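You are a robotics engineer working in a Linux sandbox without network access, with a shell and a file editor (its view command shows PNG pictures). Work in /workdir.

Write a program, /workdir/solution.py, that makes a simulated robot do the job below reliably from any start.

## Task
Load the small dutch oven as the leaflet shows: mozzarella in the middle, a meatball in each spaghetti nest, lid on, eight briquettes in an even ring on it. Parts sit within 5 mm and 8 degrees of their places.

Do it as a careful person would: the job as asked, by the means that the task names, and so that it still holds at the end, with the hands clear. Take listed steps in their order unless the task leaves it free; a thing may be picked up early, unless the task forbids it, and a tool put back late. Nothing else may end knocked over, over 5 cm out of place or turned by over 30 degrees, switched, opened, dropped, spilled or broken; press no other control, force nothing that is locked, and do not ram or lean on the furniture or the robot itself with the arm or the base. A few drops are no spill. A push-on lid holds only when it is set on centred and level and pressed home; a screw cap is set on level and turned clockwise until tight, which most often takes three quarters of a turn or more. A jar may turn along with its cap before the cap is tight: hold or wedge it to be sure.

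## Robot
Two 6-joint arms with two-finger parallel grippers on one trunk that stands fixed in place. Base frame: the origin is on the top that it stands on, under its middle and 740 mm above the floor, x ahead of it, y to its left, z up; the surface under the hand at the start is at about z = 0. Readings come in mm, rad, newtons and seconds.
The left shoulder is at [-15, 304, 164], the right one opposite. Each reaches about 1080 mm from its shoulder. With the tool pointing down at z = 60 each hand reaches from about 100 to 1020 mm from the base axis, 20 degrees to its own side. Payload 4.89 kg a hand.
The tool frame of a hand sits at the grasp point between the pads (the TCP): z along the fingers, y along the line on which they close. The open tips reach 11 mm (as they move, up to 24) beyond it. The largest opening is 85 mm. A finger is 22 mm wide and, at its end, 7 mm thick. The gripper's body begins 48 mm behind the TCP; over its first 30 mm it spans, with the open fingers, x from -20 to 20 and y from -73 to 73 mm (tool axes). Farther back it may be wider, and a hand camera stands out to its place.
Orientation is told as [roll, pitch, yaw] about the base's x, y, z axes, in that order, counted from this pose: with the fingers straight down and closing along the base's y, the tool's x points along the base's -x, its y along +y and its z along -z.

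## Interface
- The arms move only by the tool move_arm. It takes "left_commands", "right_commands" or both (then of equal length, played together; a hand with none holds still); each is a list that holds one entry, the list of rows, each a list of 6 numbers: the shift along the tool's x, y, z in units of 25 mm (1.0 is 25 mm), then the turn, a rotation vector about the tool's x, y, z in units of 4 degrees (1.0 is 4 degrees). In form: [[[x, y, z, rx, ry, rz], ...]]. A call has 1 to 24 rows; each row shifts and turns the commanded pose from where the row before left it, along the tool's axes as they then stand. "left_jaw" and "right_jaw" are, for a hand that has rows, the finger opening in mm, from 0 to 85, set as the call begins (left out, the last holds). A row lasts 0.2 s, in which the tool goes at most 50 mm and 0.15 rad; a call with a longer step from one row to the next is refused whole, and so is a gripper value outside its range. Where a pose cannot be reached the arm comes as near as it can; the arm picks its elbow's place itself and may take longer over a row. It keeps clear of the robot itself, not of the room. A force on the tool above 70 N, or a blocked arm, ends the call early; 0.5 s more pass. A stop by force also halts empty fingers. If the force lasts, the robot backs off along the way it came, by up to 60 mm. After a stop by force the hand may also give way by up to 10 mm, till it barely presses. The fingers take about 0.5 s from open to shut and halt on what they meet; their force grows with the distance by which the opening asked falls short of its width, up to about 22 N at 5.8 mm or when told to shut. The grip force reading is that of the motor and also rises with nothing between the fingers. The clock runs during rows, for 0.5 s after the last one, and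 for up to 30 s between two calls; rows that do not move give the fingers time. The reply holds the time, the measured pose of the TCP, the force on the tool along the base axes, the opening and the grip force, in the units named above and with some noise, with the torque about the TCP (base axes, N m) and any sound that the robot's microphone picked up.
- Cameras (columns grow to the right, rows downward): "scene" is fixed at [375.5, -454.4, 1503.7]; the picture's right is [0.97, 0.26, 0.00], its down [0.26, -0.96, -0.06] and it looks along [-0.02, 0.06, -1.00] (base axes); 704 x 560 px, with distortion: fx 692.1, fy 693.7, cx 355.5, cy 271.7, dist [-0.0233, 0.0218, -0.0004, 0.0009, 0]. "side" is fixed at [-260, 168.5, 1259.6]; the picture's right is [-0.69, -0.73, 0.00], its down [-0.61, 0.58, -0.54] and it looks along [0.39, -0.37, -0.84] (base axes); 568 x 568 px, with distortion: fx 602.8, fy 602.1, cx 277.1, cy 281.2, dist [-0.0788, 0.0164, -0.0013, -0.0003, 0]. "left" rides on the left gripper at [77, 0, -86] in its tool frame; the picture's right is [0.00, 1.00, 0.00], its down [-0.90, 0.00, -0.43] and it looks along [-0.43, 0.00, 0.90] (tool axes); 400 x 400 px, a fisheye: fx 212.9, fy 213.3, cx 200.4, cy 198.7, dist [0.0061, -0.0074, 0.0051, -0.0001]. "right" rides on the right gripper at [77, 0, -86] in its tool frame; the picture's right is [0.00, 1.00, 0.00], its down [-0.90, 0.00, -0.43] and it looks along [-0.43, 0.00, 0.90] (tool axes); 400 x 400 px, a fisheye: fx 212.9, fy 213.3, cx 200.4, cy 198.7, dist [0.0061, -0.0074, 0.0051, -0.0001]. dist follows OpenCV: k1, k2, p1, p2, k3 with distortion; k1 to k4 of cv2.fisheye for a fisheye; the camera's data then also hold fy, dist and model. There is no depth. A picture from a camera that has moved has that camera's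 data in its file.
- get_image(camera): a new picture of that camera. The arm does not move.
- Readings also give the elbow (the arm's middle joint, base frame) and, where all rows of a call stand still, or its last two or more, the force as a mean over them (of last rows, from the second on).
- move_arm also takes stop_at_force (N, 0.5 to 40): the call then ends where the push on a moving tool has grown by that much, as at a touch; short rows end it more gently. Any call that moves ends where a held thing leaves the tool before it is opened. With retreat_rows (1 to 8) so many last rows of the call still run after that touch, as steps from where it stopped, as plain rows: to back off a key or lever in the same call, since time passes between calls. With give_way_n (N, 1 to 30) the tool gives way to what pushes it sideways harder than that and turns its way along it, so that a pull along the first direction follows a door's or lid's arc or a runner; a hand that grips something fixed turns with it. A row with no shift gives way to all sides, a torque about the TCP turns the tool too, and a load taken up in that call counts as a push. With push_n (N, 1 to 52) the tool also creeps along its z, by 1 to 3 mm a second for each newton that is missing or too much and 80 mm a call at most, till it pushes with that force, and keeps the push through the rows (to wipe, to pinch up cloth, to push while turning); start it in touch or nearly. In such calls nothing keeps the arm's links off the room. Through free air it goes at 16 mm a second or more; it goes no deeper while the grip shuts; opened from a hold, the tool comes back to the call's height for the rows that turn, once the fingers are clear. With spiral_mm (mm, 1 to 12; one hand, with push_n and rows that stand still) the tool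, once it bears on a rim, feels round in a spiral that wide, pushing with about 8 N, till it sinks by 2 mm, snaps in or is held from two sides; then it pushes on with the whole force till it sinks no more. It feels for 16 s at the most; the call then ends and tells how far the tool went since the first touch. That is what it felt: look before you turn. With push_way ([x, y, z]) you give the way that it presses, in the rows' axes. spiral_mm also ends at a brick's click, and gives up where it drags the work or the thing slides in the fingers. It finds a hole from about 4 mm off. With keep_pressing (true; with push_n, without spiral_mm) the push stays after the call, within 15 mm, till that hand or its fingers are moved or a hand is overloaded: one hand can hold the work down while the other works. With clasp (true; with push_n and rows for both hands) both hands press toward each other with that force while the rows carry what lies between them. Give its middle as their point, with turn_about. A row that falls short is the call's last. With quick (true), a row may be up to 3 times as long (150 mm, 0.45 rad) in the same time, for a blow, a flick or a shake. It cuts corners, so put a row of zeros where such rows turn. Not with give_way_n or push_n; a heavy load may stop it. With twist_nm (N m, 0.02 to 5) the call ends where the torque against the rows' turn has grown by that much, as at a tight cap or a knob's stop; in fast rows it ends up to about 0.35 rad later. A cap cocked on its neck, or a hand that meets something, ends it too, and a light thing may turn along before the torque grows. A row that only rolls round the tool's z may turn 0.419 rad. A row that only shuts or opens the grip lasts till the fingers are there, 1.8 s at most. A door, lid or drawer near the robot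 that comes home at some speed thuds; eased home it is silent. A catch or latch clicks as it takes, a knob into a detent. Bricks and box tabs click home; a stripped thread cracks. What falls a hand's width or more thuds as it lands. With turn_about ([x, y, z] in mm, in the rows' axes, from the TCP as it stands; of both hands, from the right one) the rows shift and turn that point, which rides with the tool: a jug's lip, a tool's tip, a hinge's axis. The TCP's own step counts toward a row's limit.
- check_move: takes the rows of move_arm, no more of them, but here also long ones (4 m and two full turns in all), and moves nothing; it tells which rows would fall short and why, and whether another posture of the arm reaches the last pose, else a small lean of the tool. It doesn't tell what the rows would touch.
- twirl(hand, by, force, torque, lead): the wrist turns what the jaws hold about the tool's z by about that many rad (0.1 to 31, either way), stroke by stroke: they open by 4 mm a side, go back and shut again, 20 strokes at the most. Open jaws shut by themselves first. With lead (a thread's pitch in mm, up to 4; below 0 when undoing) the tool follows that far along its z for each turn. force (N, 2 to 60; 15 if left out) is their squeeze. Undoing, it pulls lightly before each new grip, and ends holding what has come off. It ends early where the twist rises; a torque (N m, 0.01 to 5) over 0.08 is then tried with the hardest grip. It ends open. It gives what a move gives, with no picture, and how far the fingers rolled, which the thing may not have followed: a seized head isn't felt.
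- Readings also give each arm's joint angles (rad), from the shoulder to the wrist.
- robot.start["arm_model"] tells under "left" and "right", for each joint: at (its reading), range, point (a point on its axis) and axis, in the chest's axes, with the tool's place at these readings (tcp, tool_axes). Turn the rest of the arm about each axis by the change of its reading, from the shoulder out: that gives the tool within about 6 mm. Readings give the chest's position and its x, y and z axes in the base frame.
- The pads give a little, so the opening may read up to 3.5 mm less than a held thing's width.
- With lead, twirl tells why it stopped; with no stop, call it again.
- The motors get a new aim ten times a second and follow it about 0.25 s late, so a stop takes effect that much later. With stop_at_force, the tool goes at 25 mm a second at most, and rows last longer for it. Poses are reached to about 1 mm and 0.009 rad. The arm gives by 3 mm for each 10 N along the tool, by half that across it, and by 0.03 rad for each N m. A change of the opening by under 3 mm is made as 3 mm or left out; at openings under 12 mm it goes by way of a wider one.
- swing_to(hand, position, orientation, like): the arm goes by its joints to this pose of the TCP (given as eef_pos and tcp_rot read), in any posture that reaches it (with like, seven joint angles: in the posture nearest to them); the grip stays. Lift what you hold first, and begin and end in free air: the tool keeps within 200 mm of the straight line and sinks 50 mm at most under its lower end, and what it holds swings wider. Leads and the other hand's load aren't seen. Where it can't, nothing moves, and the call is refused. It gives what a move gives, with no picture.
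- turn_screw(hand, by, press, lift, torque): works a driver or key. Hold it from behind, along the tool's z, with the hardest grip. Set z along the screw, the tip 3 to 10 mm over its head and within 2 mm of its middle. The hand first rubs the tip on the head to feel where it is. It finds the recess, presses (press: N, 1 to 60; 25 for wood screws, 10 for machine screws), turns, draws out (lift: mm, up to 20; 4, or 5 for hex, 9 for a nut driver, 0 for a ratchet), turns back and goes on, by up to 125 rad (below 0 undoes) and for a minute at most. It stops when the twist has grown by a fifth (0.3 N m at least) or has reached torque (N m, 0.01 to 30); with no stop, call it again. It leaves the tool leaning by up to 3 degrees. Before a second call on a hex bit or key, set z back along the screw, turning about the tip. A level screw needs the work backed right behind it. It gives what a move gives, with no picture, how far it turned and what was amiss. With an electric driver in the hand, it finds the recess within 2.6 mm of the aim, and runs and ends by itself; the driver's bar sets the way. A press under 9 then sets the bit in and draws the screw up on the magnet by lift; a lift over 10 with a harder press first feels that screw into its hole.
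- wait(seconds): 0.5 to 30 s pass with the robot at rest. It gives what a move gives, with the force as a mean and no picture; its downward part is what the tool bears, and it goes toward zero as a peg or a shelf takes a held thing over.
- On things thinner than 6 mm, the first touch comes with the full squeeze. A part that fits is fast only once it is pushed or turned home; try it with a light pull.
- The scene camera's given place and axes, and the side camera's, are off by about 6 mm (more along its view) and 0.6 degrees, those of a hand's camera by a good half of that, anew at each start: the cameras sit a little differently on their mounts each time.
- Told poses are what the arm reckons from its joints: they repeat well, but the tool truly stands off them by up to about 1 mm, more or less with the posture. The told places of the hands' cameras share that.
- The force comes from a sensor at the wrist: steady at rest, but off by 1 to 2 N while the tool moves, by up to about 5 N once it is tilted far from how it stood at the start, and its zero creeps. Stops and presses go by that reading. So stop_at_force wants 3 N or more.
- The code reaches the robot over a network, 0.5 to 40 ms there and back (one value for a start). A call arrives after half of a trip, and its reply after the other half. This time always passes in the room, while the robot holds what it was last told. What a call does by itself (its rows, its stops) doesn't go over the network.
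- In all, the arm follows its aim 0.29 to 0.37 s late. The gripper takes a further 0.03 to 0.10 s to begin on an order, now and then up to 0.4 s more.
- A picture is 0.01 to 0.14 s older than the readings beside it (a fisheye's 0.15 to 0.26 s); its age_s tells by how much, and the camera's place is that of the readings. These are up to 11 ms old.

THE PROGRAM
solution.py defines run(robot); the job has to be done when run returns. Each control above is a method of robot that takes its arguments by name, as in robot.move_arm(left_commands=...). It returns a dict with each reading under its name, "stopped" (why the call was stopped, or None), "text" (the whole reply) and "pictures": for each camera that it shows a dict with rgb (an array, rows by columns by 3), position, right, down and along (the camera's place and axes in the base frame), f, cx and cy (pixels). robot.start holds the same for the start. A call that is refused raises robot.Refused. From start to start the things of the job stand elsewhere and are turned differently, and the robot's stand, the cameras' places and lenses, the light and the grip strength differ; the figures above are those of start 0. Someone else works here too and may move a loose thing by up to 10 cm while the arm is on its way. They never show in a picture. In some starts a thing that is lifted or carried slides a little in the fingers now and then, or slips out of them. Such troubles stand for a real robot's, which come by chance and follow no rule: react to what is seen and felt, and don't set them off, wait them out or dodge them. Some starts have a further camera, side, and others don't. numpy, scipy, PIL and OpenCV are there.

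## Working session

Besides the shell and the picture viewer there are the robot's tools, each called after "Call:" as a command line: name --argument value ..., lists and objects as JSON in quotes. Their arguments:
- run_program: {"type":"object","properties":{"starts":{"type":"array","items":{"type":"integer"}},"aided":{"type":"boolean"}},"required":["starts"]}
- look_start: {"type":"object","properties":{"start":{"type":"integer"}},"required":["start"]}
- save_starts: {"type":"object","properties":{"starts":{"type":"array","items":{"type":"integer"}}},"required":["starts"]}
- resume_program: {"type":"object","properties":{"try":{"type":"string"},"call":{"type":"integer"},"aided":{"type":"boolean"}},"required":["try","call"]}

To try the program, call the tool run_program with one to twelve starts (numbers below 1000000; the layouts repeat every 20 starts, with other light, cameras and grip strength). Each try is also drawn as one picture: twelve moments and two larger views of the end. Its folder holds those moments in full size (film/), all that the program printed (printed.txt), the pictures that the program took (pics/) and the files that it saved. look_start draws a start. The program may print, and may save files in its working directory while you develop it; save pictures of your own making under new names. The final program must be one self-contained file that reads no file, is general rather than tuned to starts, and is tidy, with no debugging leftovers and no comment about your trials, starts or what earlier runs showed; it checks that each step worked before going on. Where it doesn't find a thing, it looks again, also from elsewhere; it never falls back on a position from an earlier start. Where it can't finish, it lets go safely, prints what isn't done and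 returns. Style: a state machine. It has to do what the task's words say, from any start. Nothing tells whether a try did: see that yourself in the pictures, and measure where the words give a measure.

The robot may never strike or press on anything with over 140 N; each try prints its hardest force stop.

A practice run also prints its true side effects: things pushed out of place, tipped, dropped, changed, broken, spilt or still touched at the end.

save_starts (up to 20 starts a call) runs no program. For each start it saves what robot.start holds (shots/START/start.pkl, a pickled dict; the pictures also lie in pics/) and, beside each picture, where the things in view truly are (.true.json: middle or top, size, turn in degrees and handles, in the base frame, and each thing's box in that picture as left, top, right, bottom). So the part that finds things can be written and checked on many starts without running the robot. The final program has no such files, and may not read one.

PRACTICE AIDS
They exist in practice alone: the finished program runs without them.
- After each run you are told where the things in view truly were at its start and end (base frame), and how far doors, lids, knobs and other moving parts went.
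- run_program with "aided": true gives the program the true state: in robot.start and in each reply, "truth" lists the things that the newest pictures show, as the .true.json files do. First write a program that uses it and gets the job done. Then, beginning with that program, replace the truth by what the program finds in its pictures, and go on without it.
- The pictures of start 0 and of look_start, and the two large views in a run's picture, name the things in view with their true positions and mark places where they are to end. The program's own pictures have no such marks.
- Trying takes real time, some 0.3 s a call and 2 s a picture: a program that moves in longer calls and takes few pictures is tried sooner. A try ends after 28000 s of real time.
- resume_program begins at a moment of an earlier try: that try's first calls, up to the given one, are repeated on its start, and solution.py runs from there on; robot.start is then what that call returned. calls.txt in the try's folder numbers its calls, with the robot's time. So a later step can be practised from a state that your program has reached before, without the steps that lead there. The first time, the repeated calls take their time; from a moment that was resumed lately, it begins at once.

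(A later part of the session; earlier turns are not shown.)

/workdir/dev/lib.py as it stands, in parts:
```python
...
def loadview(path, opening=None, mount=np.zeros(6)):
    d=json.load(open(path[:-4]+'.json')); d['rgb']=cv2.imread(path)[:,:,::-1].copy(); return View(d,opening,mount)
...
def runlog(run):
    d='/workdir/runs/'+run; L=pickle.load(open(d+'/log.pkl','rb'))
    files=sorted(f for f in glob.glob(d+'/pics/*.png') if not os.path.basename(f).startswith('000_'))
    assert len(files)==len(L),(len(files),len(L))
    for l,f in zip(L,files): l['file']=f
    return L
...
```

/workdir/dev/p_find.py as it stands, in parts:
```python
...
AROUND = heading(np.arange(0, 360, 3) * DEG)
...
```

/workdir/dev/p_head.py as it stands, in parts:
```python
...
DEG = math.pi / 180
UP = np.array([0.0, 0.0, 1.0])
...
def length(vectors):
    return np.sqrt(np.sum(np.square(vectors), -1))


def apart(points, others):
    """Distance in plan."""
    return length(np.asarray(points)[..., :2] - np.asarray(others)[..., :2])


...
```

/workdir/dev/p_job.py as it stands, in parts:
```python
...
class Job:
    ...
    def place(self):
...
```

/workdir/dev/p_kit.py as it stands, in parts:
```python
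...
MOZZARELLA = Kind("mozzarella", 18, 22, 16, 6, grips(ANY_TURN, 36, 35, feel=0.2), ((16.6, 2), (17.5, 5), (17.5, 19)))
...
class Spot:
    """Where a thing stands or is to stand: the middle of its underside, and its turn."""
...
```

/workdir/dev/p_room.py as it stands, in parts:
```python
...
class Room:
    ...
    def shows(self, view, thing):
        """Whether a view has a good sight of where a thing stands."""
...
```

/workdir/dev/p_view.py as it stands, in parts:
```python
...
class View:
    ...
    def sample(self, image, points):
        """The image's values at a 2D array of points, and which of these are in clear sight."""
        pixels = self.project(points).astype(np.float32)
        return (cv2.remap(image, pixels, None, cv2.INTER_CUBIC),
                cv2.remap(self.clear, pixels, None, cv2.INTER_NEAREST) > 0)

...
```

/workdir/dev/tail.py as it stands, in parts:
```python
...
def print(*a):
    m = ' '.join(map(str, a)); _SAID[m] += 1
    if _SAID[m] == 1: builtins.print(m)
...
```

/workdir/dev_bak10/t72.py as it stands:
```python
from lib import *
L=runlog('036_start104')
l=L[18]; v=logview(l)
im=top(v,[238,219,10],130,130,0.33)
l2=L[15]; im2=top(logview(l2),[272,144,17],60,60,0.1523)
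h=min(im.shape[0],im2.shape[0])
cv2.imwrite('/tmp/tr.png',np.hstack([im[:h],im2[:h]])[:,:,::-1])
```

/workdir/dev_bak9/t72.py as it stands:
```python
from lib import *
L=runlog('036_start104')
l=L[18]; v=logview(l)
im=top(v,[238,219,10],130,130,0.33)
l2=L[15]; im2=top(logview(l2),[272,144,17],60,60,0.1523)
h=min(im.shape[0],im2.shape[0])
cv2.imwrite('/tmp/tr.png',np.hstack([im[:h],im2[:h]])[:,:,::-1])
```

```bash
cd /workdir/dev; cat p_job.py
```

```text
# ---------------------------------------------------------------- the job

class State(Enum):
    SURVEY = auto()    # find the oven and the leaflet
    MEASURE = auto()   # measure the oven's place and turn, and the mount of the hand's camera
    INSPECT = auto()   # look at the oven and take up the first step that isn't done
    SEARCH = auto()    # look round for the thing that the step needs
    APPROACH = auto()  # choose the thing and the arm, and look closely
    DRAG = auto()      # pull the lid to where its handle can be taken
    PICK = auto()
    PLACE = auto()
    RECOVER = auto()   # get clear after a snag
    FINISH = auto()
    END = auto()


PLAN = ([(MOZZARELLA, 0, 0)]
        + [(kind, NEST_RING, turn * DEG) for kind in (NEST, MEATBALL) for turn in (0, 120, 240)]
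        + [(LID, 0, 90 * DEG)]
        + [(BRIQUETTE, BRIQUETTE_RING, turn * DEG) for turn in (225, 180, 270, 135, 315, 90, 0, 45)])
LID_STEP = 7
MOST_TRIES, MOST_SNAGS, MOST_STATES = 9, 30, 400
TIGHT, LOOSE = (3.0, 6 * DEG), (4.5, 7.5 * DEG)  # how far off a part may seem, at first and later
AWKWARD = 5                                      # the cost of a grip above which the lid is dragged first


class Job:
    def __init__(self, robot):
        self.robot, self.room = robot, Room()
        self.arm, other = (Arm(robot, side, self.room) for side in ("right", "left"))
        self.arm.other, other.other = other, self.arm
        self.done = set()        # the steps of the plan that were seen to be done
        self.tries = Counter()
        self.snags = 0
        self.step = None
        self.goal = None         # where the thing of the present step is to go
        self.sure = False        # whether the oven has been measured since the last grip
        self.thing = None
        self.close_view = None
        self.mottling = Mottling()
        self.lost_oven = False
        self.turn_known_at = None  # where the oven stood when its turn was measured
        self.held = None         # the grip and the lean, while the thing is in the hand
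        self.put = None          # the arm, the spot and the hand's yaw of the last thing let go
        self.vacated = []        # spots from which things were taken
        self.troubles = []       # arms and places at which a grip has failed
        self.hints = []          # places at which a thing was lost

    def run(self):
        state, count = State.SURVEY, 0
        while state is not State.END:
            count += 1
            if count > MOST_STATES or self.snags > MOST_SNAGS:
                state = State.FINISH
            try:
                state = getattr(self, state.name.lower())()
            except (Snag, self.robot.Refused) as snag:
                print(f"{state.name.lower()}: {snag}")
                self.snags += 1
                state = {State.SURVEY: State.FINISH, State.FINISH: State.END}.get(state, State.RECOVER)

    # ------------------------------------------------------------ states

    def survey(self):
        room, arms = self.room, (self.arm, self.arm.other)
        pictures = self.robot.start["pictures"]
        hands = [View(pictures[arm.side], arm.opening) for arm in arms]
        for _ in range(4):
            place = find_oven(hands + [View(pictures[name]) for name in ("scene", "side") if name in pictures])
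            if place is not None:
                hands.sort(key=lambda view: apart(view.place, place))
                room.leaflet = find_leaflet(hands[0], place) or find_leaflet(hands[1], place)
            if room.leaflet:
                break
            for arm in arms:
                arm.rise(70)
            hands, pictures = [arm.view() for arm in arms], self.robot.get_image(camera="scene")["pictures"]
        else:
            raise Snag("the oven and the leaflet don't show")
        fit = fit_rings(hands[:1], OVEN_RINGS, place)
        room.oven = Spot(fit[0] if fit else place)
        room.ground = [[*room.oven.place[:2], 130]] + [[*arm.chain.shoulder[:2], 150] for arm in arms]
        for arm in arms:
            arm.choose_rest()
        return State.MEASURE

    def measure(self):
        room, views = self.room, []
        if not self.held:
            self.use(self.arm_to_see(room.oven.place + UP * RIM_Z, 190))
        arm, self.sure = self.arm, False
        calibrate = arm.mount is None
        for distance, aside in ((340, 0), (190, 0), (250, 70), (250, -70)) if calibrate else ((300, 0), (215, 0)):
            views.append(arm.look_at(room.oven.place + [0, aside, (self.level() + RIM_Z) / 2], distance))
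            fit = self.fit_oven(views, room.oven.place, calibrate)
            if fit is None and self.spot_oven(views[-1]):
                return State.INSPECT
            if fit is None:
                raise Snag("the oven isn't where it was")
            self.move_oven(fit[0], room.oven.yaw)
        if self.turn_known_at is None or apart(self.turn_known_at, fit[0]) > 4:
            self.move_oven(fit[0], room.oven.yaw + self.oven_turn(views))
            self.turn_known_at = fit[0]
        self.sure, self.lost_oven = True, False
        if calibrate:
            arm.mount = fit[2]
            for view in views:
                self.scan(view, room.oven.place, 480, renew=False)
        return State.PLACE if self.held else State.INSPECT

    def inspect(self):
        room = self.room
        self.use(self.arm_to_see(room.oven.place + UP * RIM_Z, 190))
        if self.arm.mount is None or (self.lost_oven and not self.lid_astray()):
            return State.MEASURE
        view = self.arm.look_at(room.oven.place + UP * self.level(), 215)
        if self.lid_astray():
            guesses = [room.lid().place, *spot_lids(view, room.lid().place, 130)]
            if not any(self.see_lid(view, place) for place in guesses):
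                room.things.remove(room.lid())
                raise Snag("the lid isn't on the oven")
        elif fit := self.sight_oven(view):
            self.move_oven(fit[0], room.oven.yaw)
        else:
            return State.MEASURE
        self.scan(view, room.oven.place, RIM_RADIUS)
        self.learn_aim()
        checked = {LID_STEP, None}
        while (step := self.open_step()) not in checked and self.tries[step]:
            checked.add(step)
            goal = self.goal_of(step)
            self.scan(self.arm.look_at(goal.middle, 175), goal.place, 45)
        return self.take_up(step)

    def search(self):
        room, kind, visited = self.room, self.goal.kind, []
        kin = [thing.place for thing in room.things if thing.kind in FOOD and kind in FOOD and not room.on_oven(thing)]
        round_oven = [room.oven.place + [x, y, 0] for y in (250, -250, 0, 480, -480) for x in (-120, 120)]
        for distance in (330, 230):
            for point in self.hints[::-1] + kin + round_oven:
                if any(apart(point, place) < 90 and distance == far for place, far in visited):
                    continue
                visited.append((point, distance))
                try:
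                    self.arm = self.arm_to_see(at_height(point, 0), distance)
                    self.arm.other.park()
                    self.scan(self.arm.look_at(at_height(point, 0), distance), point, distance)
                except Snag as snag:
                    print(f"search: {snag}")
                if self.spares():
                    return State.APPROACH
        print(f"No {kind.name} is to be found.")
        return State.FINISH

    def approach(self):
        room = self.room
        if not self.spares():
            return State.SEARCH
        arm, thing = self.choose(self.spares())
        self.use(arm)
        if arm.mount is None:
            return State.MEASURE
        self.close_view = arm.look_at(thing.middle, 230 if thing.kind is LID else 180)
        self.scan(self.close_view, thing.place, 130)
        self.thing = room.nearest(thing.kind, thing.place, 15)
        if self.thing is None:
            self.hints.append(thing.place)
            return State.APPROACH
        for other in room.things:
            if (other.kind is thing.kind is BRIQUETTE and not room.on_oven(other)
                    and apart(other.place, thing.place) < 80 and room.shows(self.close_view, other)):
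                self.mottling.learn(self.close_view, other)
        if self.thing.overturned:
            self.tries[self.step] += 1
            self.troubles.append((arm, self.thing.place))
            raise Snag("the nest lies upside down")
        if thing.kind is LID and not room.covered() and arm.best_grip(self.thing, self.goal)[0].min() > AWKWARD:
            return State.DRAG
        return State.PICK

    def drag(self):
        arm, lid = self.arm, self.thing
        cost, pose, shift = arm.best_drag(lid, self.goal)
        if cost >= arm.best_grip(lid, self.goal)[0].min():
            return State.PICK
        arm.jaws(0)
        arm.go(pose, np.zeros(()), HOVER)
        if arm.slide(pose, 5, touch=6):
            raise Snag("the fingers met something on their way to the lid's rim")
        slack = shift / length(shift) * 6
        arm.slide(pose + np.r_[shift + slack, 0, 0], 8)
        lid.place = lid.place + shift
        arm.slide(pose + np.r_[shift, 0, 0], 4)
        arm.clear_off()
        arm.jaws(85)
        return State.APPROACH

    def pick(self):
        arm, thing = self.arm, self.thing
        self.tries[self.step] += 1
        self.troubles.append((arm, thing.place))
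        cost, takes, grip = arm.best_grip(thing, self.goal)
        arm.jaws(grip.opened)
        turn, lean = np.unravel_index(arm.go(takes, cost, HOVER, thing), cost.shape)
        self.confirm(thing, arm.view())
        pose = grip_poses(thing, grip, grip.turns, LEANS)[turn, lean]
        arm.misses.append(pose)
        if arm.slide(raised(pose, 22), 5, touch=5) or arm.slide(pose, 2.5, touch=5):
            if arm.pose[2] - pose[2] > 5:
                raise Snag(f"the fingers met something on their way to the {thing.kind.name}")
            arm.rise(1)
        if not arm.shut_on(grip):
            raise Snag(f"the fingers missed the {thing.kind.name}")
        self.room.things.remove(thing)
        if not self.room.on_oven(thing):
            self.vacated.append(replace(thing))
        self.held, self.sure, arm.load, arm.looks = (grip, LEANS[lean]), False, thing.kind, []
        arm.rise(HOVER)
        if not arm.holds(grip):
            raise Snag(f"the {thing.kind.name} has stayed behind")
        self.troubles.pop()
        arm.misses.pop()
        return State.PLACE

    def place(self):
        arm, goal, (grip, lean) = self.arm, self.goal, self.held
        over_rim = max(RIM_Z + 25 - goal.place[2], 50)
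        hover = LID_HOVER if goal.kind is LID else over_rim if self.room.on_oven(goal) else HOVER
        puts = grip_poses(goal, grip, grip.turns, np.array([lean]))[:, 0]
        pose = puts[arm.go(puts, arm.cost(puts, grip.released, WAY_UP, load=goal.kind), hover)]
        view = arm.view()
        if not arm.holds(grip):
            raise Snag(f"the {goal.kind.name} is no longer in the hand")
        if self.room.on_oven(goal):
            if goal.kind is LID:
                lid = fit_lid([view], goal.place + UP * hover)
                hangs_true = lid and apart(lid.place, goal.place) < 5.5 and lid.tilt < 5 * DEG
                if self.tries[self.step] < 4 and not hangs_true:
                    raise Snag("the lid has shifted in the fingers")
            elif not (self.sure or self.sight_oven(view)):
                return State.MEASURE
        arm.slide(raised(pose, 12), 5, touch=9 if goal.kind is LID else 5)
        arm.slide(raised(pose, -3 if goal.kind is LID else -0.5), 1, touch=9 if goal.kind is LID else 3.5)
        if arm.pose[2] - pose[2] > 12 and self.room.on_oven(goal):
            raise Snag(f"the {goal.kind.name} met something above its place")
        self.put = arm, replace(goal, place=goal.place + at_height(arm.pose - pose, 0)), arm.pose[3]
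        self.let_go(grip.released)
        self.room.add(self.put[1])
        return State.INSPECT

    def recover(self):
        arm = self.arm
        arm.read(self.robot.wait(seconds=0.5))
        if arm.load and arm.holds(self.held[0]):
            arm.clear_off()
            self.goal = self.free_spot(arm.load)
            return State.PLACE
        lost, place = self.held, at_height(arm.pose, 0)
        if lost or arm.opening < 80:
            self.let_go(min(arm.opening + 5, 85))
        if lost:
            self.hints.append(place)
            self.scan(arm.look_at(place, 330), place, 330)
        return State.INSPECT

    def finish(self):
        arm = self.arm
        missing = Counter(kind.name for step, (kind, _, _) in enumerate(PLAN) if step not in self.done)
        print("Not done: " + ", ".join(f"{count} x {name}" for name, count in missing.items()) if missing
              else "The oven is loaded.")
        if arm.load:
            arm.slide(raised(arm.pose, -arm.pose[2]), 2.5, touch=4)
            self.let_go(self.held[0].released)
        if self.room.oven:
            arm.park()
        return State.END

    # ------------------------------------------------------------ deciding

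    def goal_of(self, step):
        (kind, radius, turn), oven = PLAN[step], self.room.oven
        if kind is LID:
            return Spot(oven.place + UP * LID_SEAT, oven.yaw + turn, LID)
        middle = (oven.place + self.room.lid().place) / 2 if kind is BRIQUETTE and self.room.covered() else oven.place
        place = middle + heading(oven.yaw + turn) * radius
        nest = kind is MEATBALL and self.room.nearest(NEST, place, 12)
        return self.room.stand(kind, (nest.place + place) / 2 if nest else place, oven.yaw + turn)

    def thing_on(self, step):
        """The thing that sits as a step wants it, if there is one."""
        goal = self.goal_of(step)
        settled = step in self.done or self.tries[step] > 2 or goal.kind in (MEATBALL, LID)
        reach, turn = LOOSE if settled else TIGHT
        thing = self.room.nearest(goal.kind, goal.place, reach)
        if (thing and abs(thing.place[2] - goal.place[2]) < 2 and thing.tilt < turn
                and not (goal.kind.period and abs(wrap(thing.yaw - goal.yaw, goal.kind.period)) > turn)):
            return thing
        return None

    def open_step(self):
        """Notes which steps are done, and gives the first that isn't."""
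        hidden = self.done & set(range(LID_STEP)) if self.room.covered() else set()
        self.done = hidden | {step for step in range(len(PLAN)) if self.thing_on(step)}
        return min(set(range(len(PLAN))) - self.done, default=None)

    def take_up(self, step):
        """Sets the goal: the step's own, or a free spot for what is in its way."""
        room, self.step = self.room, step
        if step is None or self.tries[step] >= MOST_TRIES:
            return State.FINISH
        self.goal = self.goal_of(step)
        in_the_way = [room.lid()] if room.covered() and step <= LID_STEP else [
            thing for thing in self.strays() if thing.kind is not self.goal.kind
            and apart(thing.place, self.goal.place) < thing.kind.radius + self.goal.kind.radius + 8]
        if in_the_way:
            self.goal = self.free_spot(in_the_way[0].kind)
        return State.APPROACH

    def strays(self):
        """The things in or on the oven that don't sit as they should."""
        placed = [self.thing_on(step) for step in self.done]
        return [thing for thing in self.room.things if self.room.on_oven(thing) and thing not in placed
                and not (self.room.covered() and thing.place[2] < RIM_Z / 2)]

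    def spares(self):
        """The things that could be taken to the goal; one that lies astray in the oven comes first."""
        strays = [thing for thing in self.strays() if thing.kind is self.goal.kind]
        if strays or not self.room.on_oven(self.goal):
            return sorted(strays, key=lambda thing: apart(thing.place, self.goal.place))[:1]
        return [thing for thing in self.room.things if thing.kind is self.goal.kind and not self.room.on_oven(thing)]

    def free_spot(self, kind):
        """A spot off the oven where a thing can be put down."""
        for spot in self.vacated:
            if spot.kind is kind and all(apart(spot.place, thing.place) > kind.radius + thing.kind.radius
                                         for thing in self.room.things if not self.room.on_oven(thing)):
                return replace(spot, axis=UP)
        raise Snag(f"there is no free spot for the {kind.name}")

    def effort(self, arm, thing):
        """The cost of an arm's best way to deal with a thing."""
        cost = arm.best_grip(thing, self.goal)[0].min()
        if thing.kind is LID and cost > AWKWARD and not self.room.covered():
            return min(cost, arm.best_drag(thing, self.goal)[0])
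        return cost

    def choose(self, things):
        """The arm and the thing that make the easiest grip."""
        options = []
        for arm in (self.arm, self.arm.other):
            for thing in sorted(things, key=lambda thing: apart(thing.place, self.goal.place)):
                cost = min(self.effort(arm, thing), 30) + 2 * (arm is not self.arm)
                cost += 3 * sum(by is arm and apart(place, thing.place) < 15 for by, place in self.troubles)
                if cost < 2.5:
                    return arm, thing
                options.append((cost, arm, thing))
        return min(options, key=lambda option: option[0])[1:]

    def arm_to_see(self, point, distance):
        for arm in (self.arm, self.arm.other):
            if np.isfinite(arm.lookouts(point, distance)[1]).any():
                return arm
        raise Snag("neither hand can look there")

    # ------------------------------------------------------------ acting

    def use(self, arm):
        self.arm = arm
        arm.other.park()

    def let_go(self, opening):
        self.held = self.arm.load = None
        self.arm.jaws(opening)
        self.arm.clear_off()
        self.arm.jaws(85)

    # ------------------------------------------------------------ seeing

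    def level(self):
        """The height of what shows from above in the middle of the oven."""
        return LID_SEAT + LID_FACE if self.room.covered() else SAUCE_Z

    def fit_oven(self, views, rough, calibrate=False):
        """Fits the oven's rim and sauce, or the lid once that is on."""
        if LID_STEP not in self.done:
            return fit_rings(views, OVEN_RINGS, at_height(rough, 0), calibrate=calibrate)
        seat = self.room.lid().place - self.room.oven.place
        fit = fit_rings(views, LID_RINGS, at_height(rough, 0) + seat, calibrate=calibrate)
        return fit and (fit[0] - seat, *fit[1:])

    def confirm(self, thing, view):
        """Refines a thing's place, and its height, with a second view."""
        if thing.kind is LID:
            seen = fit_lid([self.close_view, view], thing.place)
        elif thing.kind is BRIQUETTE and self.room.on_oven(thing):
            seen = thing
        else:
            seen = fit_part([self.close_view, view], thing)
        if seen is None or apart(seen.place, thing.place) > (10 if seen.tilt and thing.kind is LID else 4):
            raise Snag(f"the {thing.kind.name} isn't where it was")
        floor = min((0.0, thing.place[2]), key=lambda z: abs(z - seen.place[2]))
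        rests = abs(floor - seen.place[2]) < 3
        thing.place = at_height(seen.place, (floor + seen.place[2]) / 2) if rests else seen.place

    def learn_aim(self):
        """Aligns the arm with its camera by the thing it has just let go, unless that may have settled."""
        if self.put:
            (arm, spot, yaw), self.put = self.put, None
            seen = self.room.nearest(spot.kind, spot.place, 5)
            if arm is self.arm and seen not in (None, spot) and spot.kind not in (MEATBALL, LID):
                arm.align(seen.place - spot.place, yaw)

    def sight_oven(self, view):
        """The oven's fit in a view, if it shows where it was."""
        fit = self.fit_oven([view], self.room.oven.place)
        return fit if fit and apart(fit[0], self.room.oven.place) < 3 else None

    def oven_turn(self, views):
        """How far the oven has turned: by its ears or, where the lid hides them, by the lid's handle."""
        oven, lid = self.room.oven, self.room.lid()
        if self.room.covered():
            return wrap(find_bar(views, lid.place, np.eye(3)) - lid.yaw, math.pi)
        return wrap(find_ears(views, oven.place) - oven.yaw, math.pi)

    def move_oven(self, place, yaw):
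        """Notes where the oven stands; what is in it, and a goal on it, go along."""
        room, oven = self.room, self.room.oven
        turn = Rotation.from_rotvec(UP * (yaw - oven.yaw))
        for spot in room.things + ([self.goal] if self.goal else []):
            if room.on_oven(spot):
                spot.place = at_height(place, 0) + turn.apply(spot.place - oven.place)
                spot.yaw = spot.yaw + yaw - oven.yaw
        oven.place, oven.yaw = at_height(place, 0), yaw
        room.ground[0][:2] = place[:2]

    def spot_oven(self, view):
        """Notes the rough place at which a view shows the oven. True if, instead, it shows the
        lid lying astray on it."""
        room, self.lost_oven = self.room, True
        lids = spot_lids(view, room.oven.place + UP * LID_SEAT, 130)
        for guess in lids if LID_STEP in self.done else [find_oven([view])]:
            if guess is not None and (fit := self.fit_oven([view], guess, self.arm.mount is None)):
                self.move_oven(fit[0], room.oven.yaw)
                return False
        return not (room.lid() or self.held) and any(self.see_lid(view, place) for place in lids)

    def lid_astray(self):
        return self.room.covered() and LID_STEP not in self.done

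    def see_lid(self, view, rough):
        lid = fit_lid([view], rough)
        if lid:
            self.room.things = [thing for thing in self.room.things if thing.kind is not LID]
            self.room.add(lid)
        return lid

    def find_parts(self, view, kind, centre, reach):
        """The parts of a kind that a view shows within reach of a place: on the table, in the oven or on its lid."""
        room, found = self.room, []
        if kind is BRIQUETTE and room.covered():
            found = [room.stand(kind, spot.place, spot.yaw)
                     for spot in self.mottling.find(view, room.lid().place + UP * LID_FACE, 88)
                     if apart(spot.place, centre) < reach]
        for level in [TRAY_Z] * (reach > RIM_RADIUS) + [SAUCE_Z] * (kind in FOOD and not room.covered()):
            for rough in spot_parts(view, kind, at_height(centre, level), reach):
                rough = room.stand(kind, rough.place, rough.yaw)
                spot = abs(rough.place[2] - level) < 15 and fit_part([view], rough)
                if (spot and not room.hides(view.place, spot.middle)
                        and all(apart(spot.place, other.place) > 1.5 * kind.radius for other in found)):
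                    found.append(spot)
        return found

    def scan(self, view, centre, reach, renew=True):
        """Notes the things that a view shows within reach of a place. To renew is to trust
        the view more than what was known."""
        room = self.room
        if not room.covered() and (renew or not room.lid()):
            lids = [place for place in spot_lids(view, at_height(centre, 0), reach)
                    if apart(place, room.oven.place) > SAUCE_RADIUS + LID_RADIUS - 10
                    and not room.hides(view.place, place)]
            if not any(self.see_lid(view, place) for place in lids) and (lid := room.nearest(LID, centre, reach / 2)):
                room.things.remove(lid)
        for kind in (*FOOD, BRIQUETTE):
            found = self.find_parts(view, kind, centre, reach)
            for thing in [thing for thing in room.things if thing.kind is kind]:
                again = [spot for spot in found if apart(spot.place, thing.place) < 1.5 * kind.radius]
                gone = apart(thing.place, centre) < reach - 10 and room.shows(view, thing)
                if renew and (again or gone):
                    room.things.remove(thing)
                else:
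                    found = [spot for spot in found if spot not in again]
            for spot in found:
                room.add(spot)


def run(robot):
    Job(robot).run()
```

```bash
cd /workdir/dev; cat t72.py; cat t71.py; cat lib.py; cat replay.py; ls ../runs | tail -30; cat ../runs/049_start141/printed.txt; cat ../runs/049_start134/printed.txt; cat ../runs/049_start142/printed.txt
```

```text
from lib import *
import lib
run=sys.argv[1]; P=np.array([float(a) for a in sys.argv[2].split(',')]); kind=globals()[sys.argv[3]]
fs=sorted(f for f in glob.glob('/workdir/runs/'+run+'/pics/*t.png'))
if len(sys.argv)>4: fs=[f for f in fs if int(os.path.basename(f).split('_')[0])>=int(sys.argv[4])]
ims=[]
for f in fs:
    v=loadview(f,85)
    d=length(v.place-P)
    if not v.sample(v.clear,(P+UP*12)[None,None])[1].item() or d>600: continue
    rs=spot_parts(v,kind,P,25)
    out=[]
    for r in rs[:2]:
        old=lib.looks_like; info={}
        def ll(view,spot): info['col']=np.round(top_colour(view,spot,.25,.55),3); info['white']=view.white; return old(view,spot)
        import builtins
        s=fit_part([v],r)
        out.append((np.round(r.place-P,1), s and round(s.match,2)))
    sp=Spot(P,0,kind)
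    print(os.path.basename(f),'d %.0f'%d,'slant %.0f'%(math.atan2(apart(v.place,P),v.place[2]-P[2])/DEG),out,np.round(top_colour(v,sp,.25,.55),3),'white %.0f'%v.white)
    ims.append(cv2.resize(top(v,P+UP*12,70,70,0.5),(280,280)))
    cv2.putText(ims[-1],os.path.basename(f)[:3],(4,16),0,0.6,(0,0,255),2)
while len(ims)%4: ims.append(ims[0]*0)
save('o72.png',np.vstack([np.hstack(ims[i:i+4]) for i in range(0,min(len(ims),16),4)]))
import sys,re,os
kind=sys.argv[1]; out=[]
for d in sys.argv[2:]:
    T=open(d+'/trace.txt').read().split('\n')
    for i,l in enumerate(T):
        if l.startswith('PICK') and kind in l:
            j=i+1
            while not T[j][:1].isupper(): j+=1
            blk=T[i:j]; seq=[]; ask=None; after=None; lean=None
            for n,b in enumerate(blk):
                if m:=re.search(r'jaw (\S+)',b): ask=float(m.group(1))
                if (m:=re.search(r'pic .*\] \[ *(\S+) +(\S+) *\]',b)) and lean is None: lean=float(m.group(2))
                if m:=re.search(r'squeeze (\S+) w (\S+)',b):
                    if 'jaw' in blk[n-1]: seq.append((ask,float(m.group(1))))
                    else: after=float(m.group(1))
            if not seq: continue
            k=j+1
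            while not T[k][:1].isupper(): k+=1
            ih=[np for np in T[j:k] if 'in hand' in np]
            ok='BEHIND' if any('behind' in b for b in blk) else 'LEFT' if any('left the tool' in b for b in T[i:k]) else 'ok' if ih and max(abs(float(x)) for x in re.search(r'\[(.*)\]',ih[0]).group(1).split())<10 else 'LOST'
            g=[b.split(' g ')[1].split()[0] for b in T[j:k] if ' rows ' in b]
            first=next((a for a,f in seq if f>0.3),None)
            out.append((seq[-1][1],'%-9s %-6s lean %3.0f ask %.1f under %.1f after %s g %s | %s'%(os.path.basename(d)[:3]+'_'+d.split('start')[1],ok,lean,seq[-1][0],first-seq[-1][0],after,','.join(g),' '.join('%.1f'%f for a,f in seq[-8:]))))
for f,l in sorted(out): print(l)
import os, sys, json, pickle, glob
for _p in ('p_head','p_view','p_kit','p_find','p_arm','p_room','p_move','p_job'):
    _f='/workdir/dev/'+_p+'.py'
    if os.path.exists(_f): exec(compile(open(_f).read(),_f,'exec'))
from geo import start, truth, save, sheet, runpics
def loadview(path, opening=None, mount=np.zeros(6)):
    d=json.load(open(path[:-4]+'.json')); d['rgb']=cv2.imread(path)[:,:,::-1].copy(); return View(d,opening,mount)
def startviews(s):
    st=start(s); return {k:View(p, 85 if k in('left','right') else None) for k,p in st['pictures'].items()}
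def top(v,c,hx,hy,step): 
    im,seen=v.sample(v.rgb,level_grid(np.array(c,float),hx,hy,step)); return im.clip(0,255).astype(np.uint8)[::-1,::-1].copy()
def runlog(run):
    d='/workdir/runs/'+run; L=pickle.load(open(d+'/log.pkl','rb'))
    files=sorted(f for f in glob.glob(d+'/pics/*.png') if not os.path.basename(f).startswith('000_'))
    assert len(files)==len(L),(len(files),len(L))
    for l,f in zip(L,files): l['file']=f
    return L
def logview(l,mount=None):
    m=l['mount'] if mount is None else mount
    return loadview(l['file'],l['opening'],np.zeros(6) if m is None else m)
def raw(l): return cv2.imread(l['file'])[:,:,::-1].copy()
from lib import *
from multiprocessing import Pool
np.set_printoptions(precision=2, suppress=True, linewidth=220)
MO=pickle.load(open('mounts.pkl','rb'))
K={'mozz':MOZZARELLA,'nest':NEST,'meat':MEATBALL,'briq':BRIQUETTE,'lid':LID}
def kind_of(t): return next((k for n,k in K.items() if n in t['name']),None)
def tspot(t): return Spot(np.array([*t['centre'][:2],t['foot_top_z'][0]],float),t['yaw']*DEG,kind_of(t))
def one(run):
    cv2.setNumThreads(1)
    L=runlog(run); out=[]; job=Job.__new__(Job); job.mottling=Mottling(); Q={}; lid=None
    oven=L[-1]['oven'][0]; d='/workdir/runs/'+run+'/pics/000_%s.png'
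    vs=sorted([loadview(d%c,85) for c in('left','right')],key=lambda v:apart(v.place,oven)) if os.path.exists(d%'left') else sorted([startviews(int(run.split('start')[1])%20)[c] for c in('left','right')],key=lambda v:apart(v.place,oven))
    leaf=find_leaflet(vs[0],oven) or find_leaflet(vs[1],oven)
    for i,l in enumerate(L[:170]):
        T=[(t,tspot(t)) for t in l['truth'] or [] if kind_of(t)]
        lid=next((s for t,s in T if s.kind is LID),lid)
        if l['state'] in('pick','place','turn') or (l['state']=='measure' and (l['mount'] is not None or i>14)): continue
        v=logview(l,MO.get((run,l['cam']),l['mount']))
        room=job.room=Room(Spot(*l['oven']),leaf,[s for t,s in T if s.kind is NEST]+([lid] if lid else []))
        ax=tool_axes(l['pose'])@[-math.sin(SIGHT_ANGLE),0,math.cos(SIGHT_ANGLE)]; hit=v.place-ax*(v.place[2]-(15 if apart(l['pose'],oven)>130 else 110 if room.covered() else 40))/ax[2]
        c,reach={'inspect':(l['oven'][0],RIM_RADIUS),'measure':(l['oven'][0],480),'approach':(hit,130)}.get(l['state'],(hit,330))
        for k in (*FOOD,BRIQUETTE):
            F=job.find_parts(v,k,c,reach); tk=[(t,s) for t,s in T if s.kind is k]
            for f in F:
                m=[(t,s) for t,s in tk if apart(s.place,f.place)<10]
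                if not m: out.append('GHOST %d %s %s %s q%.2f'%(i,l['state'],k.name,f.place.round(),f.match))
                else:
                    t,s=m[0]
                    if l['state']!='measure' and room.shows(v,s): Q.setdefault(k.name[:4]+('_lid' if f.place[2]>100 else ''),[]).append([*(f.place-s.place)[:2],wrap(f.yaw-s.yaw,math.pi/2)/DEG*bool(k.period),f.match])
                    if k is NEST and f.overturned!=(t['tilt']>120): out.append('FLIP %d %s tilt %d'%(i,l['state'],t['tilt']))
                    if k is BRIQUETTE and l['state']=='approach' and not room.on_oven(f) and apart(f.place,c)<80 and room.shows(v,f): job.mottling.learn(v,f)
            for t,s in tk:
                if apart(s.place,c)<reach-10 and room.shows(v,s) and not any(apart(f.place,s.place)<10 for f in F) and not(room.covered() and k in FOOD) and (job.mottling.faces or s.place[2]<100): out.append('MISS %d %s %s %s tilt %d'%(i,l['state'],k.name,s.place,t['tilt']))
    r=['== %s faces %s'%(run,[len(f) for f in job.mottling.faces])]+['  '+o for o in out[:7]]+(['  ... %d'%len(out)] if len(out)>7 else [])
    r.append('  '+' | '.join('%s %d max%s q%.2f'%(k,len(e),abs(np.array(e)).max(0)[:3].round(1),np.array(e)[:,3].min()) for k,e in Q.items()))
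    return '\n'.join(r)
if __name__=='__main__':
    with Pool(2) as p:
        for r in p.imap(one,sys.argv[1:]): print(r,flush=True)
048_start131
048_start132
048_start133
048_start17
048_start45
049_start134
049_start135
049_start136
049_start137
049_start138
049_start139
049_start140
049_start141
049_start142
049_start143
050_start116
050_start119
050_start136
050_start140
050_start142
050_start86
051_start140
052_start119
052_start136
052_start140
052_start86
053_start119
053_start136
053_start140
053_start86
No mozzarella is to be found.
Not done: 1 x mozzarella, 3 x nest, 3 x meatball, 1 x lid, 8 x briquette
pick: stopped in row 5 (right hand): the held thing left the tool; the commanded pose is now the measured one
place: stopped in row 14 (right hand): the held thing left the tool; the commanded pose is now the measured one
pick: there is no free way for the right arm
pick: the meatball isn't where it was
pick: the meatball isn't where it was
pick: the meatball isn't where it was
pick: the meatball isn't where it was
pick: the meatball isn't where it was
pick: the meatball isn't where it was
Not done: 1 x meatball, 1 x lid, 8 x briquette
numpy/_core/fromnumeric.py:3860: RuntimeWarning: Mean of empty slice.
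  return _methods._mean(a, axis=axis, dtype=dtype,
numpy/_core/_methods.py:144: RuntimeWarning: invalid value encountered in divide
  ret = ret.dtype.type(ret / rcount)
pick: the nest has stayed behind
place: the nest is no longer in the hand
approach: the nest lies upside down
approach: the nest lies upside down
approach: the nest lies upside down
approach: the nest lies upside down
approach: there is no free way for the left arm
inspect: there is no free way for the left arm
inspect: there is no free way for the left arm
inspect: there is no free way for the left arm
approach: the nest lies upside down
approach: the nest lies upside down
approach: the nest lies upside down
approach: the nest lies upside down
Not done: 1 x nest, 3 x meatball, 1 x lid, 8 x briquette
finish: there is no free way for the left arm
```

```bash
cd /workdir/dev; python t72.py 049_start141 195,145,4 MOZZARELLA; ls ../runs/049_start141/ ../runs/049_start141/pics | head -80; tail -30 ../runs/049_start141/calls.txt | cut -c1-200
```

```text
006_right.png d 581 slant 46 [] [ 2.00000e-03 -1.00000e-02  2.33209e+02] white 180
026_right.png d 374 slant 29 [(array([-21.5,   7. ,   0. ]), None)] [ 3.00000e-03 -1.50000e-02  2.54749e+02] white 214
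029_right.png d 333 slant 12 [] [ 1.00000e-03 -9.00000e-03  2.39147e+02] white 200
053_right.png d 325 slant 12 [] [ 1.00000e-03 -1.00000e-02  2.34404e+02] white 199
057_right.png d 419 slant 39 [(array([11.5, 20.5,  0. ]), None), (array([8.5, 5.5, 0. ]), None)] [ 2.00000e-03 -6.00000e-03  2.31928e+02] white 173
078_right.png d 236 slant 17 [(array([-15.5,  17.5,   0. ]), None)] [ 1.00000e-03 -9.00000e-03  2.42605e+02] white 215
103_right.png d 226 slant 10 [(array([-2. ,  2.5,  0. ]), np.float32(0.84))] [ 0.00000e+00 -4.00000e-03  2.39483e+02] white 210
../runs/049_start141/:
calls.txt
film
film.png
pics
printed.txt
solution.py

../runs/049_start141/pics:
000_left.json
000_left.png
000_right.json
000_right.png
000_scene.json
000_scene.png
000_side.json
000_side.png
006_right.json
006_right.png
010_right.json
010_right.png
013_right.json
013_right.png
016_right.json
016_right.png
022_right.json
022_right.png
026_right.json
026_right.png
029_right.json
029_right.png
033_right.json
033_right.png
038_right.json
038_right.png
042_right.json
042_right.png
045_right.json
045_right.png
049_right.json
049_right.png
053_right.json
053_right.png
057_right.json
057_right.png
064_right.json
064_right.png
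068_right.json
068_right.png
075_right.json
075_right.png
078_right.json
078_right.png
082_right.json
082_right.png
087_right.json
087_right.png
091_right.json
091_right.png
094_right.json
094_right.png
098_right.json
098_right.png
103_right.json
103_right.png
108_right.json
108_right.png
114_right.json
114_right.png
118_right.json
118_right.png
67 122.3 s move_arm
68 124.5 s move_arm
69 124.6 s get_image
70 125.5 s check_move
71 129.8 s move_arm
72 129.8 s get_image
73 130.9 s check_move
74 135.5 s move_arm
75 135.6 s get_image
76 136.7 s check_move
77 140.1 s move_arm
78 140.2 s get_image
79 141.3 s check_move
80 146.7 s move_arm
81 151.0 s move_arm
82 151.0 s get_image
83 152.0 s check_move
84 157.4 s move_arm
85 161.9 s move_arm
86 161.9 s get_image
87 163.1 s check_move
88 168.6 s move_arm
89 174.0 s move_arm
90 175.7 s move_arm
91 175.7 s get_image
92 176.7 s check_move
93 179.3 s move_arm
94 179.3 s get_image
95 179.9 s check_move
96 185.0 s move_arm
```

View /workdir/pics/o72.png

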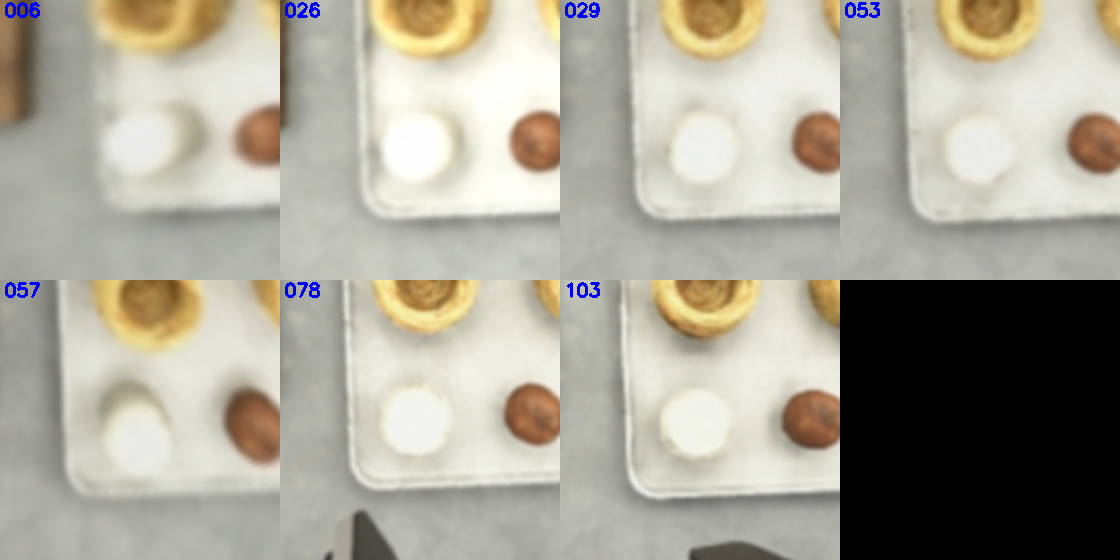

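```bash
cd /workdir/dev; ls ../runs/*/log.pkl | wc -l; ls ../runs/*/log.pkl | sed 's/.*runs.//; s/.log.pkl//' | tr '\n' ' '; cat tail.py; cat geo.py | head -40; python - <<'E'
import pickle
MO=pickle.load(open('mounts.pkl','rb')); print(len(MO), sorted(set(k[0][:3] for k in MO)))
R=pickle.load(open('rooms.pkl','rb')); print(type(R)); print(R[14])
E
nproc; free -g
```

```text
114
010_start13 011_start13 012_start0 012_start1 012_start13 012_start17 012_start5 012_start9 013_start22 013_start23 013_start24 013_start26 013_start27 013_start28 013_start30 013_start31 013_start32 013_start34 013_start35 013_start36 014_start13 014_start22 014_start23 014_start28 014_start30 014_start32 014_start34 014_start35 014_start36 014_start38 014_start39 014_start9 015_start40 015_start41 015_start43 015_start44 015_start45 015_start46 015_start47 015_start49 015_start51 015_start53 015_start57 015_start59 025_start41 025_start45 025_start46 025_start51 025_start53 025_start60 025_start62 025_start63 025_start68 025_start69 031_start65 031_start70 031_start72 031_start74 031_start75 031_start77 032_start72 032_start80 032_start81 032_start83 032_start84 032_start86 032_start87 032_start89 032_start91 032_start96 035_start102 035_start77 035_start80 035_start83 035_start86 035_start91 035_start98 035_start99 036_start103 036_start104 036_start105 036_start106 036_start107 036_start108 036_start109 036_start110 036_start111 036_start112 036_start113 036_start114 037_start104 037_start106 046_start115 046_start116 046_start117 046_start118 046_start119 046_start120 046_start121 046_start122 046_start123 046_start124 046_start125 046_start126 048_start125 048_start127 048_start128 048_start129 048_start130 048_start131 048_start132 048_start133 048_start17 048_start45 

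# ================================================================ DEV
import pickle, time, traceback
CHEAT = __CHEAT__
_T = dict(truth=None, log=[], out=open("trace.txt", "w"), job=None, state=None, time=0, n=0)
_K = {'mozz': MOZZARELLA, 'nest': NEST, 'meat': MEATBALL, 'briq': BRIQUETTE, 'lid': LID}
np.set_printoptions(precision=1, suppress=True, linewidth=200)
def _p(*a): builtins.print(*a, file=_T['out'], flush=True)
import builtins
_SAID = Counter()
def print(*a):
    m = ' '.join(map(str, a)); _SAID[m] += 1
    if _SAID[m] == 1: builtins.print(m)
def _true(kind): return [t for t in _T['truth'] or [] if any(n in t['name'] and k is kind for n, k in _K.items())]
def _err(spot):
    ts = _true(spot.kind)
    if not ts: return '(no truth)'
    t = min(ts, key=lambda t: apart(np.array(t['centre']), spot.place))
    d = spot.place - np.array([*t['centre'][:2], t['foot_top_z'][0]])
    return '%s%s%s' % (d, ' y%.0f' % (wrap(spot.yaw - t['yaw'] * DEG, spot.kind.period) / DEG) if spot.kind.period else '', ' TILT%d' % t['tilt'] if t['tilt'] > 2 else '')
class _Robot:
    def __init__(s, r): s.r = r; s.start = r.start; s.Refused = r.Refused
    def __getattr__(s, name):
        def call(**k):
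            rep = getattr(s.r, name)(**k); _T['n'] += 1
            _T['time'] = rep.get('time_s', _T['time'])
            if name == 'get_image':
                _T['truth'] = rep.get('truth'); j = _T['job']; a = j.arm if j.arm.side == k['camera'] else j.arm.other
                _T['log'].append(dict(cam=k['camera'], opening=a.opening, mount=a.mount, truth=_T['truth'], state=_T['state'], n=_T['n'], pose=a.pose.copy(),
                                      oven=j.room.oven and (j.room.oven.place.copy(), j.room.oven.yaw), thing=j.thing and (j.thing.kind.name, j.thing.place.copy(), j.thing.yaw)))
                _p('    pic', len(_T['log']) - 1, 'call', _T['n'], k['camera'], a.pose[:3], a.pose[3:] / DEG)
            elif name == 'move_arm':
                side = 'left' if 'left_commands' in k else 'right'
                if rep['stopped'] or 'stop_at_force' in k or side + '_jaw' in k and k[side + '_jaw'] < 85 or 'ound' in rep['text']:
                    _p('     ', _T['n'], 'jaw %.2f' % k[side + '_jaw'] if side + '_jaw' in k else 'rows %d' % len(k[side + '_commands'][0]), np.array(rep[side + '_eef_pos']), 'F', np.array(rep[side + '_contact_force']),
                       'w', rep[side + '_gripper_width'], 'g', rep[side + '_grasp_force'], (rep['stopped'] or '')[:70], rep['text'][rep['text'].find('ound') - 1:][:70] if 'ound' in rep['text'] else '')
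            elif name == 'check_move' and 'short' in rep['text']: _p('      check:', rep['text'][:200])
            return rep
        return call
def _wrap(name):
    f = getattr(Job, name)
    def g(self):
        _T['state'] = name; t0 = time.process_time()
        _p('%s t=%.0f call=%d %s %s' % (name.upper(), _T['time'], _T['n'], self.arm.side, self.goal.kind.name if self.goal else ''))
        try: return f(self)
        except Snag as e: _p('   SNAG', e); raise
        finally:
            if name in ('approach', 'pick') and self.thing: _p('   thing', self.thing.place, 'q%.2f' % self.thing.match, 'err', _err(self.thing))
            if name == 'measure': _p('   measured oven', self.room.oven.place, '%.1f' % (self.room.oven.yaw / DEG), 'mount', self.arm.mount is not None and np.r_[self.arm.mount[:3], self.arm.mount[3:] / DEG].round(2).tolist())
            if name == 'inspect':
                _p('   oven', self.room.oven.place, '%.1f' % (self.room.oven.yaw / DEG), 'shift', self.arm.shift[:2], 'done', len(self.done), 'cpu %.1f' % (time.process_time() - t0))
                for t in self.room.things:
                    if self.room.on_oven(t) and (t.place[2] > 50 or not self.room.covered()):
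                        gs = min((self.goal_of(s) for s in range(len(PLAN)) if PLAN[s][0] is t.kind), key=lambda g: apart(g.place, t.place))
                        _p('     ', t.kind.name[:4], 'off goal', t.place - gs.place, '%.0f' % (wrap(t.yaw - gs.yaw, t.kind.period) / DEG) if t.kind.period else '', 'q%.2f' % t.match, 'err', _err(t), 'tilt %.1f' % (t.tilt / DEG) if t.tilt else '')
    setattr(Job, name, g)
for _s in State:
    if _s is not State.END: _wrap(_s.name.lower())
_scan = Job.scan
def _scan2(self, view, centre, reach, renew=True):
    _scan(self, view, centre, reach, renew)
    room = self.room
    if _T['truth'] is not None and renew:
        for t in room.things:
            ts = _true(t.kind)
            if apart(t.place, centre) < reach and room.shows(view, t) and not any(apart(np.array(x['centre']), t.place) < 10 for x in ts): _p('   GHOST', t.kind.name, t.place, 'q%.2f' % t.match)
    if reach > 200: _p('   known', dict(Counter(t.kind.name[:4] for t in room.things)))
Job.scan = _scan2
_fl = fit_lid
def fit_lid(views, rough):
    r = _fl(views, rough)
    if _T['state'] in ('place', 'pick'): _p('   lid fit', r and (r.place, round(r.tilt / DEG, 1), round(r.yaw / DEG, 1)), [(t['centre'], t['tilt'], t['yaw']) for t in _true(LID)])
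    return r
_ms = Arm.mean_squeeze
def _ms2(self):
    f = _ms(self); _p('        mean squeeze %.2f w %.1f' % (f, self.opening)); return f
Arm.mean_squeeze = _ms2
_sv = Arm.view
def _view(self):
    v = _sv(self); j = _T['job']
    if self.load and self.load is not LID and _true(self.load):
        t = min(_true(self.load), key=lambda t: length(np.array(t['centre']) - self.pose[:3])); pose = grip_poses(Spot(np.zeros(3), 0, self.load), j.held[0], [0], np.array([j.held[1]]))[0, 0]
        _p('   in hand', (np.array(t['centre']) - self.pose[:3]) @ self.axes - (UP * self.load.height / 2 - pose[:3]) @ tool_axes(pose), 'tilt', t['tilt'], 'yaw %.0f' % (wrap(t['yaw'] * DEG - self.pose[3], math.pi / 2) / DEG) if self.load.period else '')
    return v
Arm.view = _view
def run(robot):
    job = _T['job'] = Job(_Robot(robot))
    try: job.run()
    except Exception: _p(traceback.format_exc()); print(traceback.format_exc()[-600:])
    print('time %.0f calls %d pics %d cpu %.0f snags %d' % (_T['time'], _T['n'], len(_T['log']), time.process_time(), job.snags), 'retries', {k: v for k, v in job.tries.items() if v > 1}, 'repeats', [v for v in _SAID.values() if v > 1])
    pickle.dump(_T['log'], open('log.pkl', 'wb'))
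import json, pickle, numpy as np, cv2
from scipy.spatial.transform import Rotation as Rot
R0 = np.diag([-1., 1., -1.])
def rpy2R(rpy): return Rot.from_euler('xyz', rpy).as_matrix() @ R0
class Cam:
    def __init__(s, d, rgb=None):
        s.p = np.array(d['position'], float)
        R = np.array([d['right'], d['down'], d['along']], float).T
        u, _, vt = np.linalg.svd(R); s.R = u @ vt
        s.f = np.array([d['f'], d.get('fy', d['f'])]); s.c = np.array([d['cx'], d['cy']])
        s.k = np.array(d.get('dist', [0]*5), float); s.fish = d.get('model') == 'fisheye'
        s.rgb = d.get('rgb', rgb); s.d = d
    def proj(s, P):
        P = np.asarray(P, float); q = (P - s.p) @ s.R
        if s.fish:
            r = np.hypot(q[..., 0], q[..., 1]) + 1e-9; t = np.arctan2(r, q[..., 2]); t2 = t*t
            td = t*(1 + t2*(s.k[0] + t2*(s.k[1] + t2*(s.k[2] + t2*s.k[3]))))
            xy = q[..., :2]*(td/r)[..., None]
        else:
            x = q[..., 0]/q[..., 2]; y = q[..., 1]/q[..., 2]; r2 = x*x+y*y
            k1, k2, p1, p2, k3 = s.k; g = 1 + r2*(k1 + r2*(k2 + r2*k3))
            xy = np.stack([x*g + 2*p1*x*y + p2*(r2+2*x*x), y*g + p1*(r2+2*y*y) + 2*p2*x*y], -1)
        return xy*s.f + s.c
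    def ray(s, uv):
        xy = (np.asarray(uv, float) - s.c)/s.f
        if s.fish:
            td = np.linalg.norm(xy, axis=-1) + 1e-12; t = td.copy()
            for _ in range(8):
                t2 = t*t; t = td/(1 + t2*(s.k[0] + t2*(s.k[1] + t2*(s.k[2] + t2*s.k[3]))))
            q = np.concatenate([xy*(np.sin(t)/td)[..., None], np.cos(t)[..., None]], -1)
        else:
            x, y = xy[..., 0].copy(), xy[..., 1].copy(); k1, k2, p1, p2, k3 = s.k
            for _ in range(8):
                r2 = x*x+y*y; g = 1 + r2*(k1 + r2*(k2 + r2*k3))
                x, y = (xy[..., 0] - 2*p1*x*y - p2*(r2+2*x*x))/g, (xy[..., 1] - p1*(r2+2*y*y) - 2*p2*x*y)/g
            q = np.stack([x, y, np.ones_like(x)], -1); q /= np.linalg.norm(q, axis=-1, keepdims=True)
        return q @ s.R.T
    def onz(s, uv, z):
        d = s.ray(uv); return s.p + d*((z - s.p[2])/d[..., 2])[..., None]
def loadpic(path):
25 ['012', '013']
<class 'dict'>
(array([ 324., -500.,    0.]), array([ 446., -624.,    0.]), np.float64(0.05235987755982989), [(array([ 236., -800.,    0.]), 0.6632251157578453, 'lid'), (array([ 144., -148.,    4.]), 2.0943951023931953, 'mozzarella'), (array([ 209., -120.,    4.]), -1.0471975511965976, 'nest'), (array([ 173., -200.,    4.]), -1.0471975511965976, 'meatball'), (array([ 249., -191.,    4.]), 0.17453292519943295, 'nest'), (array([ 203., -252.,    4.]), 0.6981317007977318, 'meatball'), (array([ 290., -263.,    4.]), 1.3962634015954636, 'nest'), (array([ 233., -304.,    4.]), 2.443460952792061, 'meatball'), (array([ 465., -102.,    4.]), -1.6406094968746698, 'briquette'), (array([ 459., -169.,    4.]), -1.5707963267948966, 'briquette'), (array([ 453., -237.,    4.]), -1.6929693744344996, 'briquette'), (array([ 447., -305.,    4.]), -1.7453292519943295, 'briquette'), (array([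 533., -108.,    4.]), -1.7802358370342162, 'briquette'), (array([ 527., -175.,    4.]), -1.7627825445142729, 'briquette'), (array([ 521., -243.,    4.]), -1.6755160819145565, 'briquette'), (array([ 515., -311.,    4.]), -1.7802358370342162, 'briquette')])
2
               total        used        free      shared  buff/cache   available
Mem:               3           0           3           0           0           3
Swap:              0           0           0
```

```bash
cd /workdir/dev; cat > t73.py <<'E'
# collect the views that show the mozzarella
from lib import *
MO=pickle.load(open('mounts.pkl','rb')); R=pickle.load(open('rooms.pkl','rb'))
D=[]
for f in sorted(glob.glob('../runs/*/log.pkl')):
    run=f.split('/')[2]
    try: L=runlog(run)
    except AssertionError: continue
    n=0
    for i,l in enumerate(L[:60]):
        T=[t for t in l['truth'] or [] if 'mozz' in t['name']]
        if not T or l['state'] not in('measure','search','approach','pick','inspect') or T[0]['tilt']>5: continue
        t=T[0]; P=np.array([*t['centre'][:2],t['foot_top_z'][0]],float)
        if P[2]>40: continue
        if P[2]>20:
            n+=1
            if n>3: continue
        m=MO.get((run,l['cam']),l['mount'])
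        if m is None: m=next((k['mount'] for k in L if k['cam']==l['cam'] and k['mount'] is not None),None)
        v=loadview(l['file'],l['opening'],np.zeros(6) if m is None else m)
        rim=P+UP*11+AROUND[::10]*18
        if length(v.place-P)>460 or apart(v.place,P)>0.8*(v.place[2]-P[2]) or v.sample(v.clear,rim[None])[1].mean()<0.6: continue
        room=Room(Spot(*l['oven']))
        D.append(dict(run=run,file=l['file'],opening=l['opening'],mount=m,P=P,state=l['state'],shows=room.shows(v,Spot(P,0,MOZZARELLA)),d=length(v.place-P),slant=math.atan2(apart(v.place,P),v.place[2]-P[2])/DEG))
for d in sorted(glob.glob('../runs/049_*')):
    run=d.split('/')[2]; s=int(run.split('start')[1]); r=R[s%20]; P=next(t[0] for t in r[3] if t[2]=='mozzarella')
    fs=sorted(f for f in glob.glob('/workdir/runs/'+run+'/pics/*t.png') if '/000_' not in f)
    for f in fs[:(30 if s==141 else 7)]:
        v=loadview(f,85); rim=P+UP*11+AROUND[::10]*18
        if length(v.place-P)>460 or apart(v.place,P)>0.8*(v.place[2]-P[2]) or v.sample(v.clear,rim[None])[1].mean()<0.8: continue
        D.append(dict(run=run,file=f,opening=85,mount=None,P=P,state='049',shows=Room(Spot(r[0])).shows(v,Spot(P,0,MOZZARELLA)),d=length(v.place-P),slant=math.atan2(apart(v.place,P),v.place[2]-P[2])/DEG))
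pickle.dump(D,open('mozz.pkl','wb')); print(len(D),Counter((d['state'],d['P'][2]>20,bool(d['shows'])) for d in D))
E
time python t73.py
```

```text
Traceback (most recent call last):
  File "/workdir/dev/t73.py", line 7, in <module>
    try: L=runlog(run)
           ~~~~~~^^^^^
  File "/workdir/dev/lib.py", line 16, in runlog
    for l,f in zip(L,files): l['file']=f
                             ~^^^^^^^^
TypeError: 'tuple' object does not support item assignment

real	0m0.464s
user	0m0.592s
sys	0m0.060s
```

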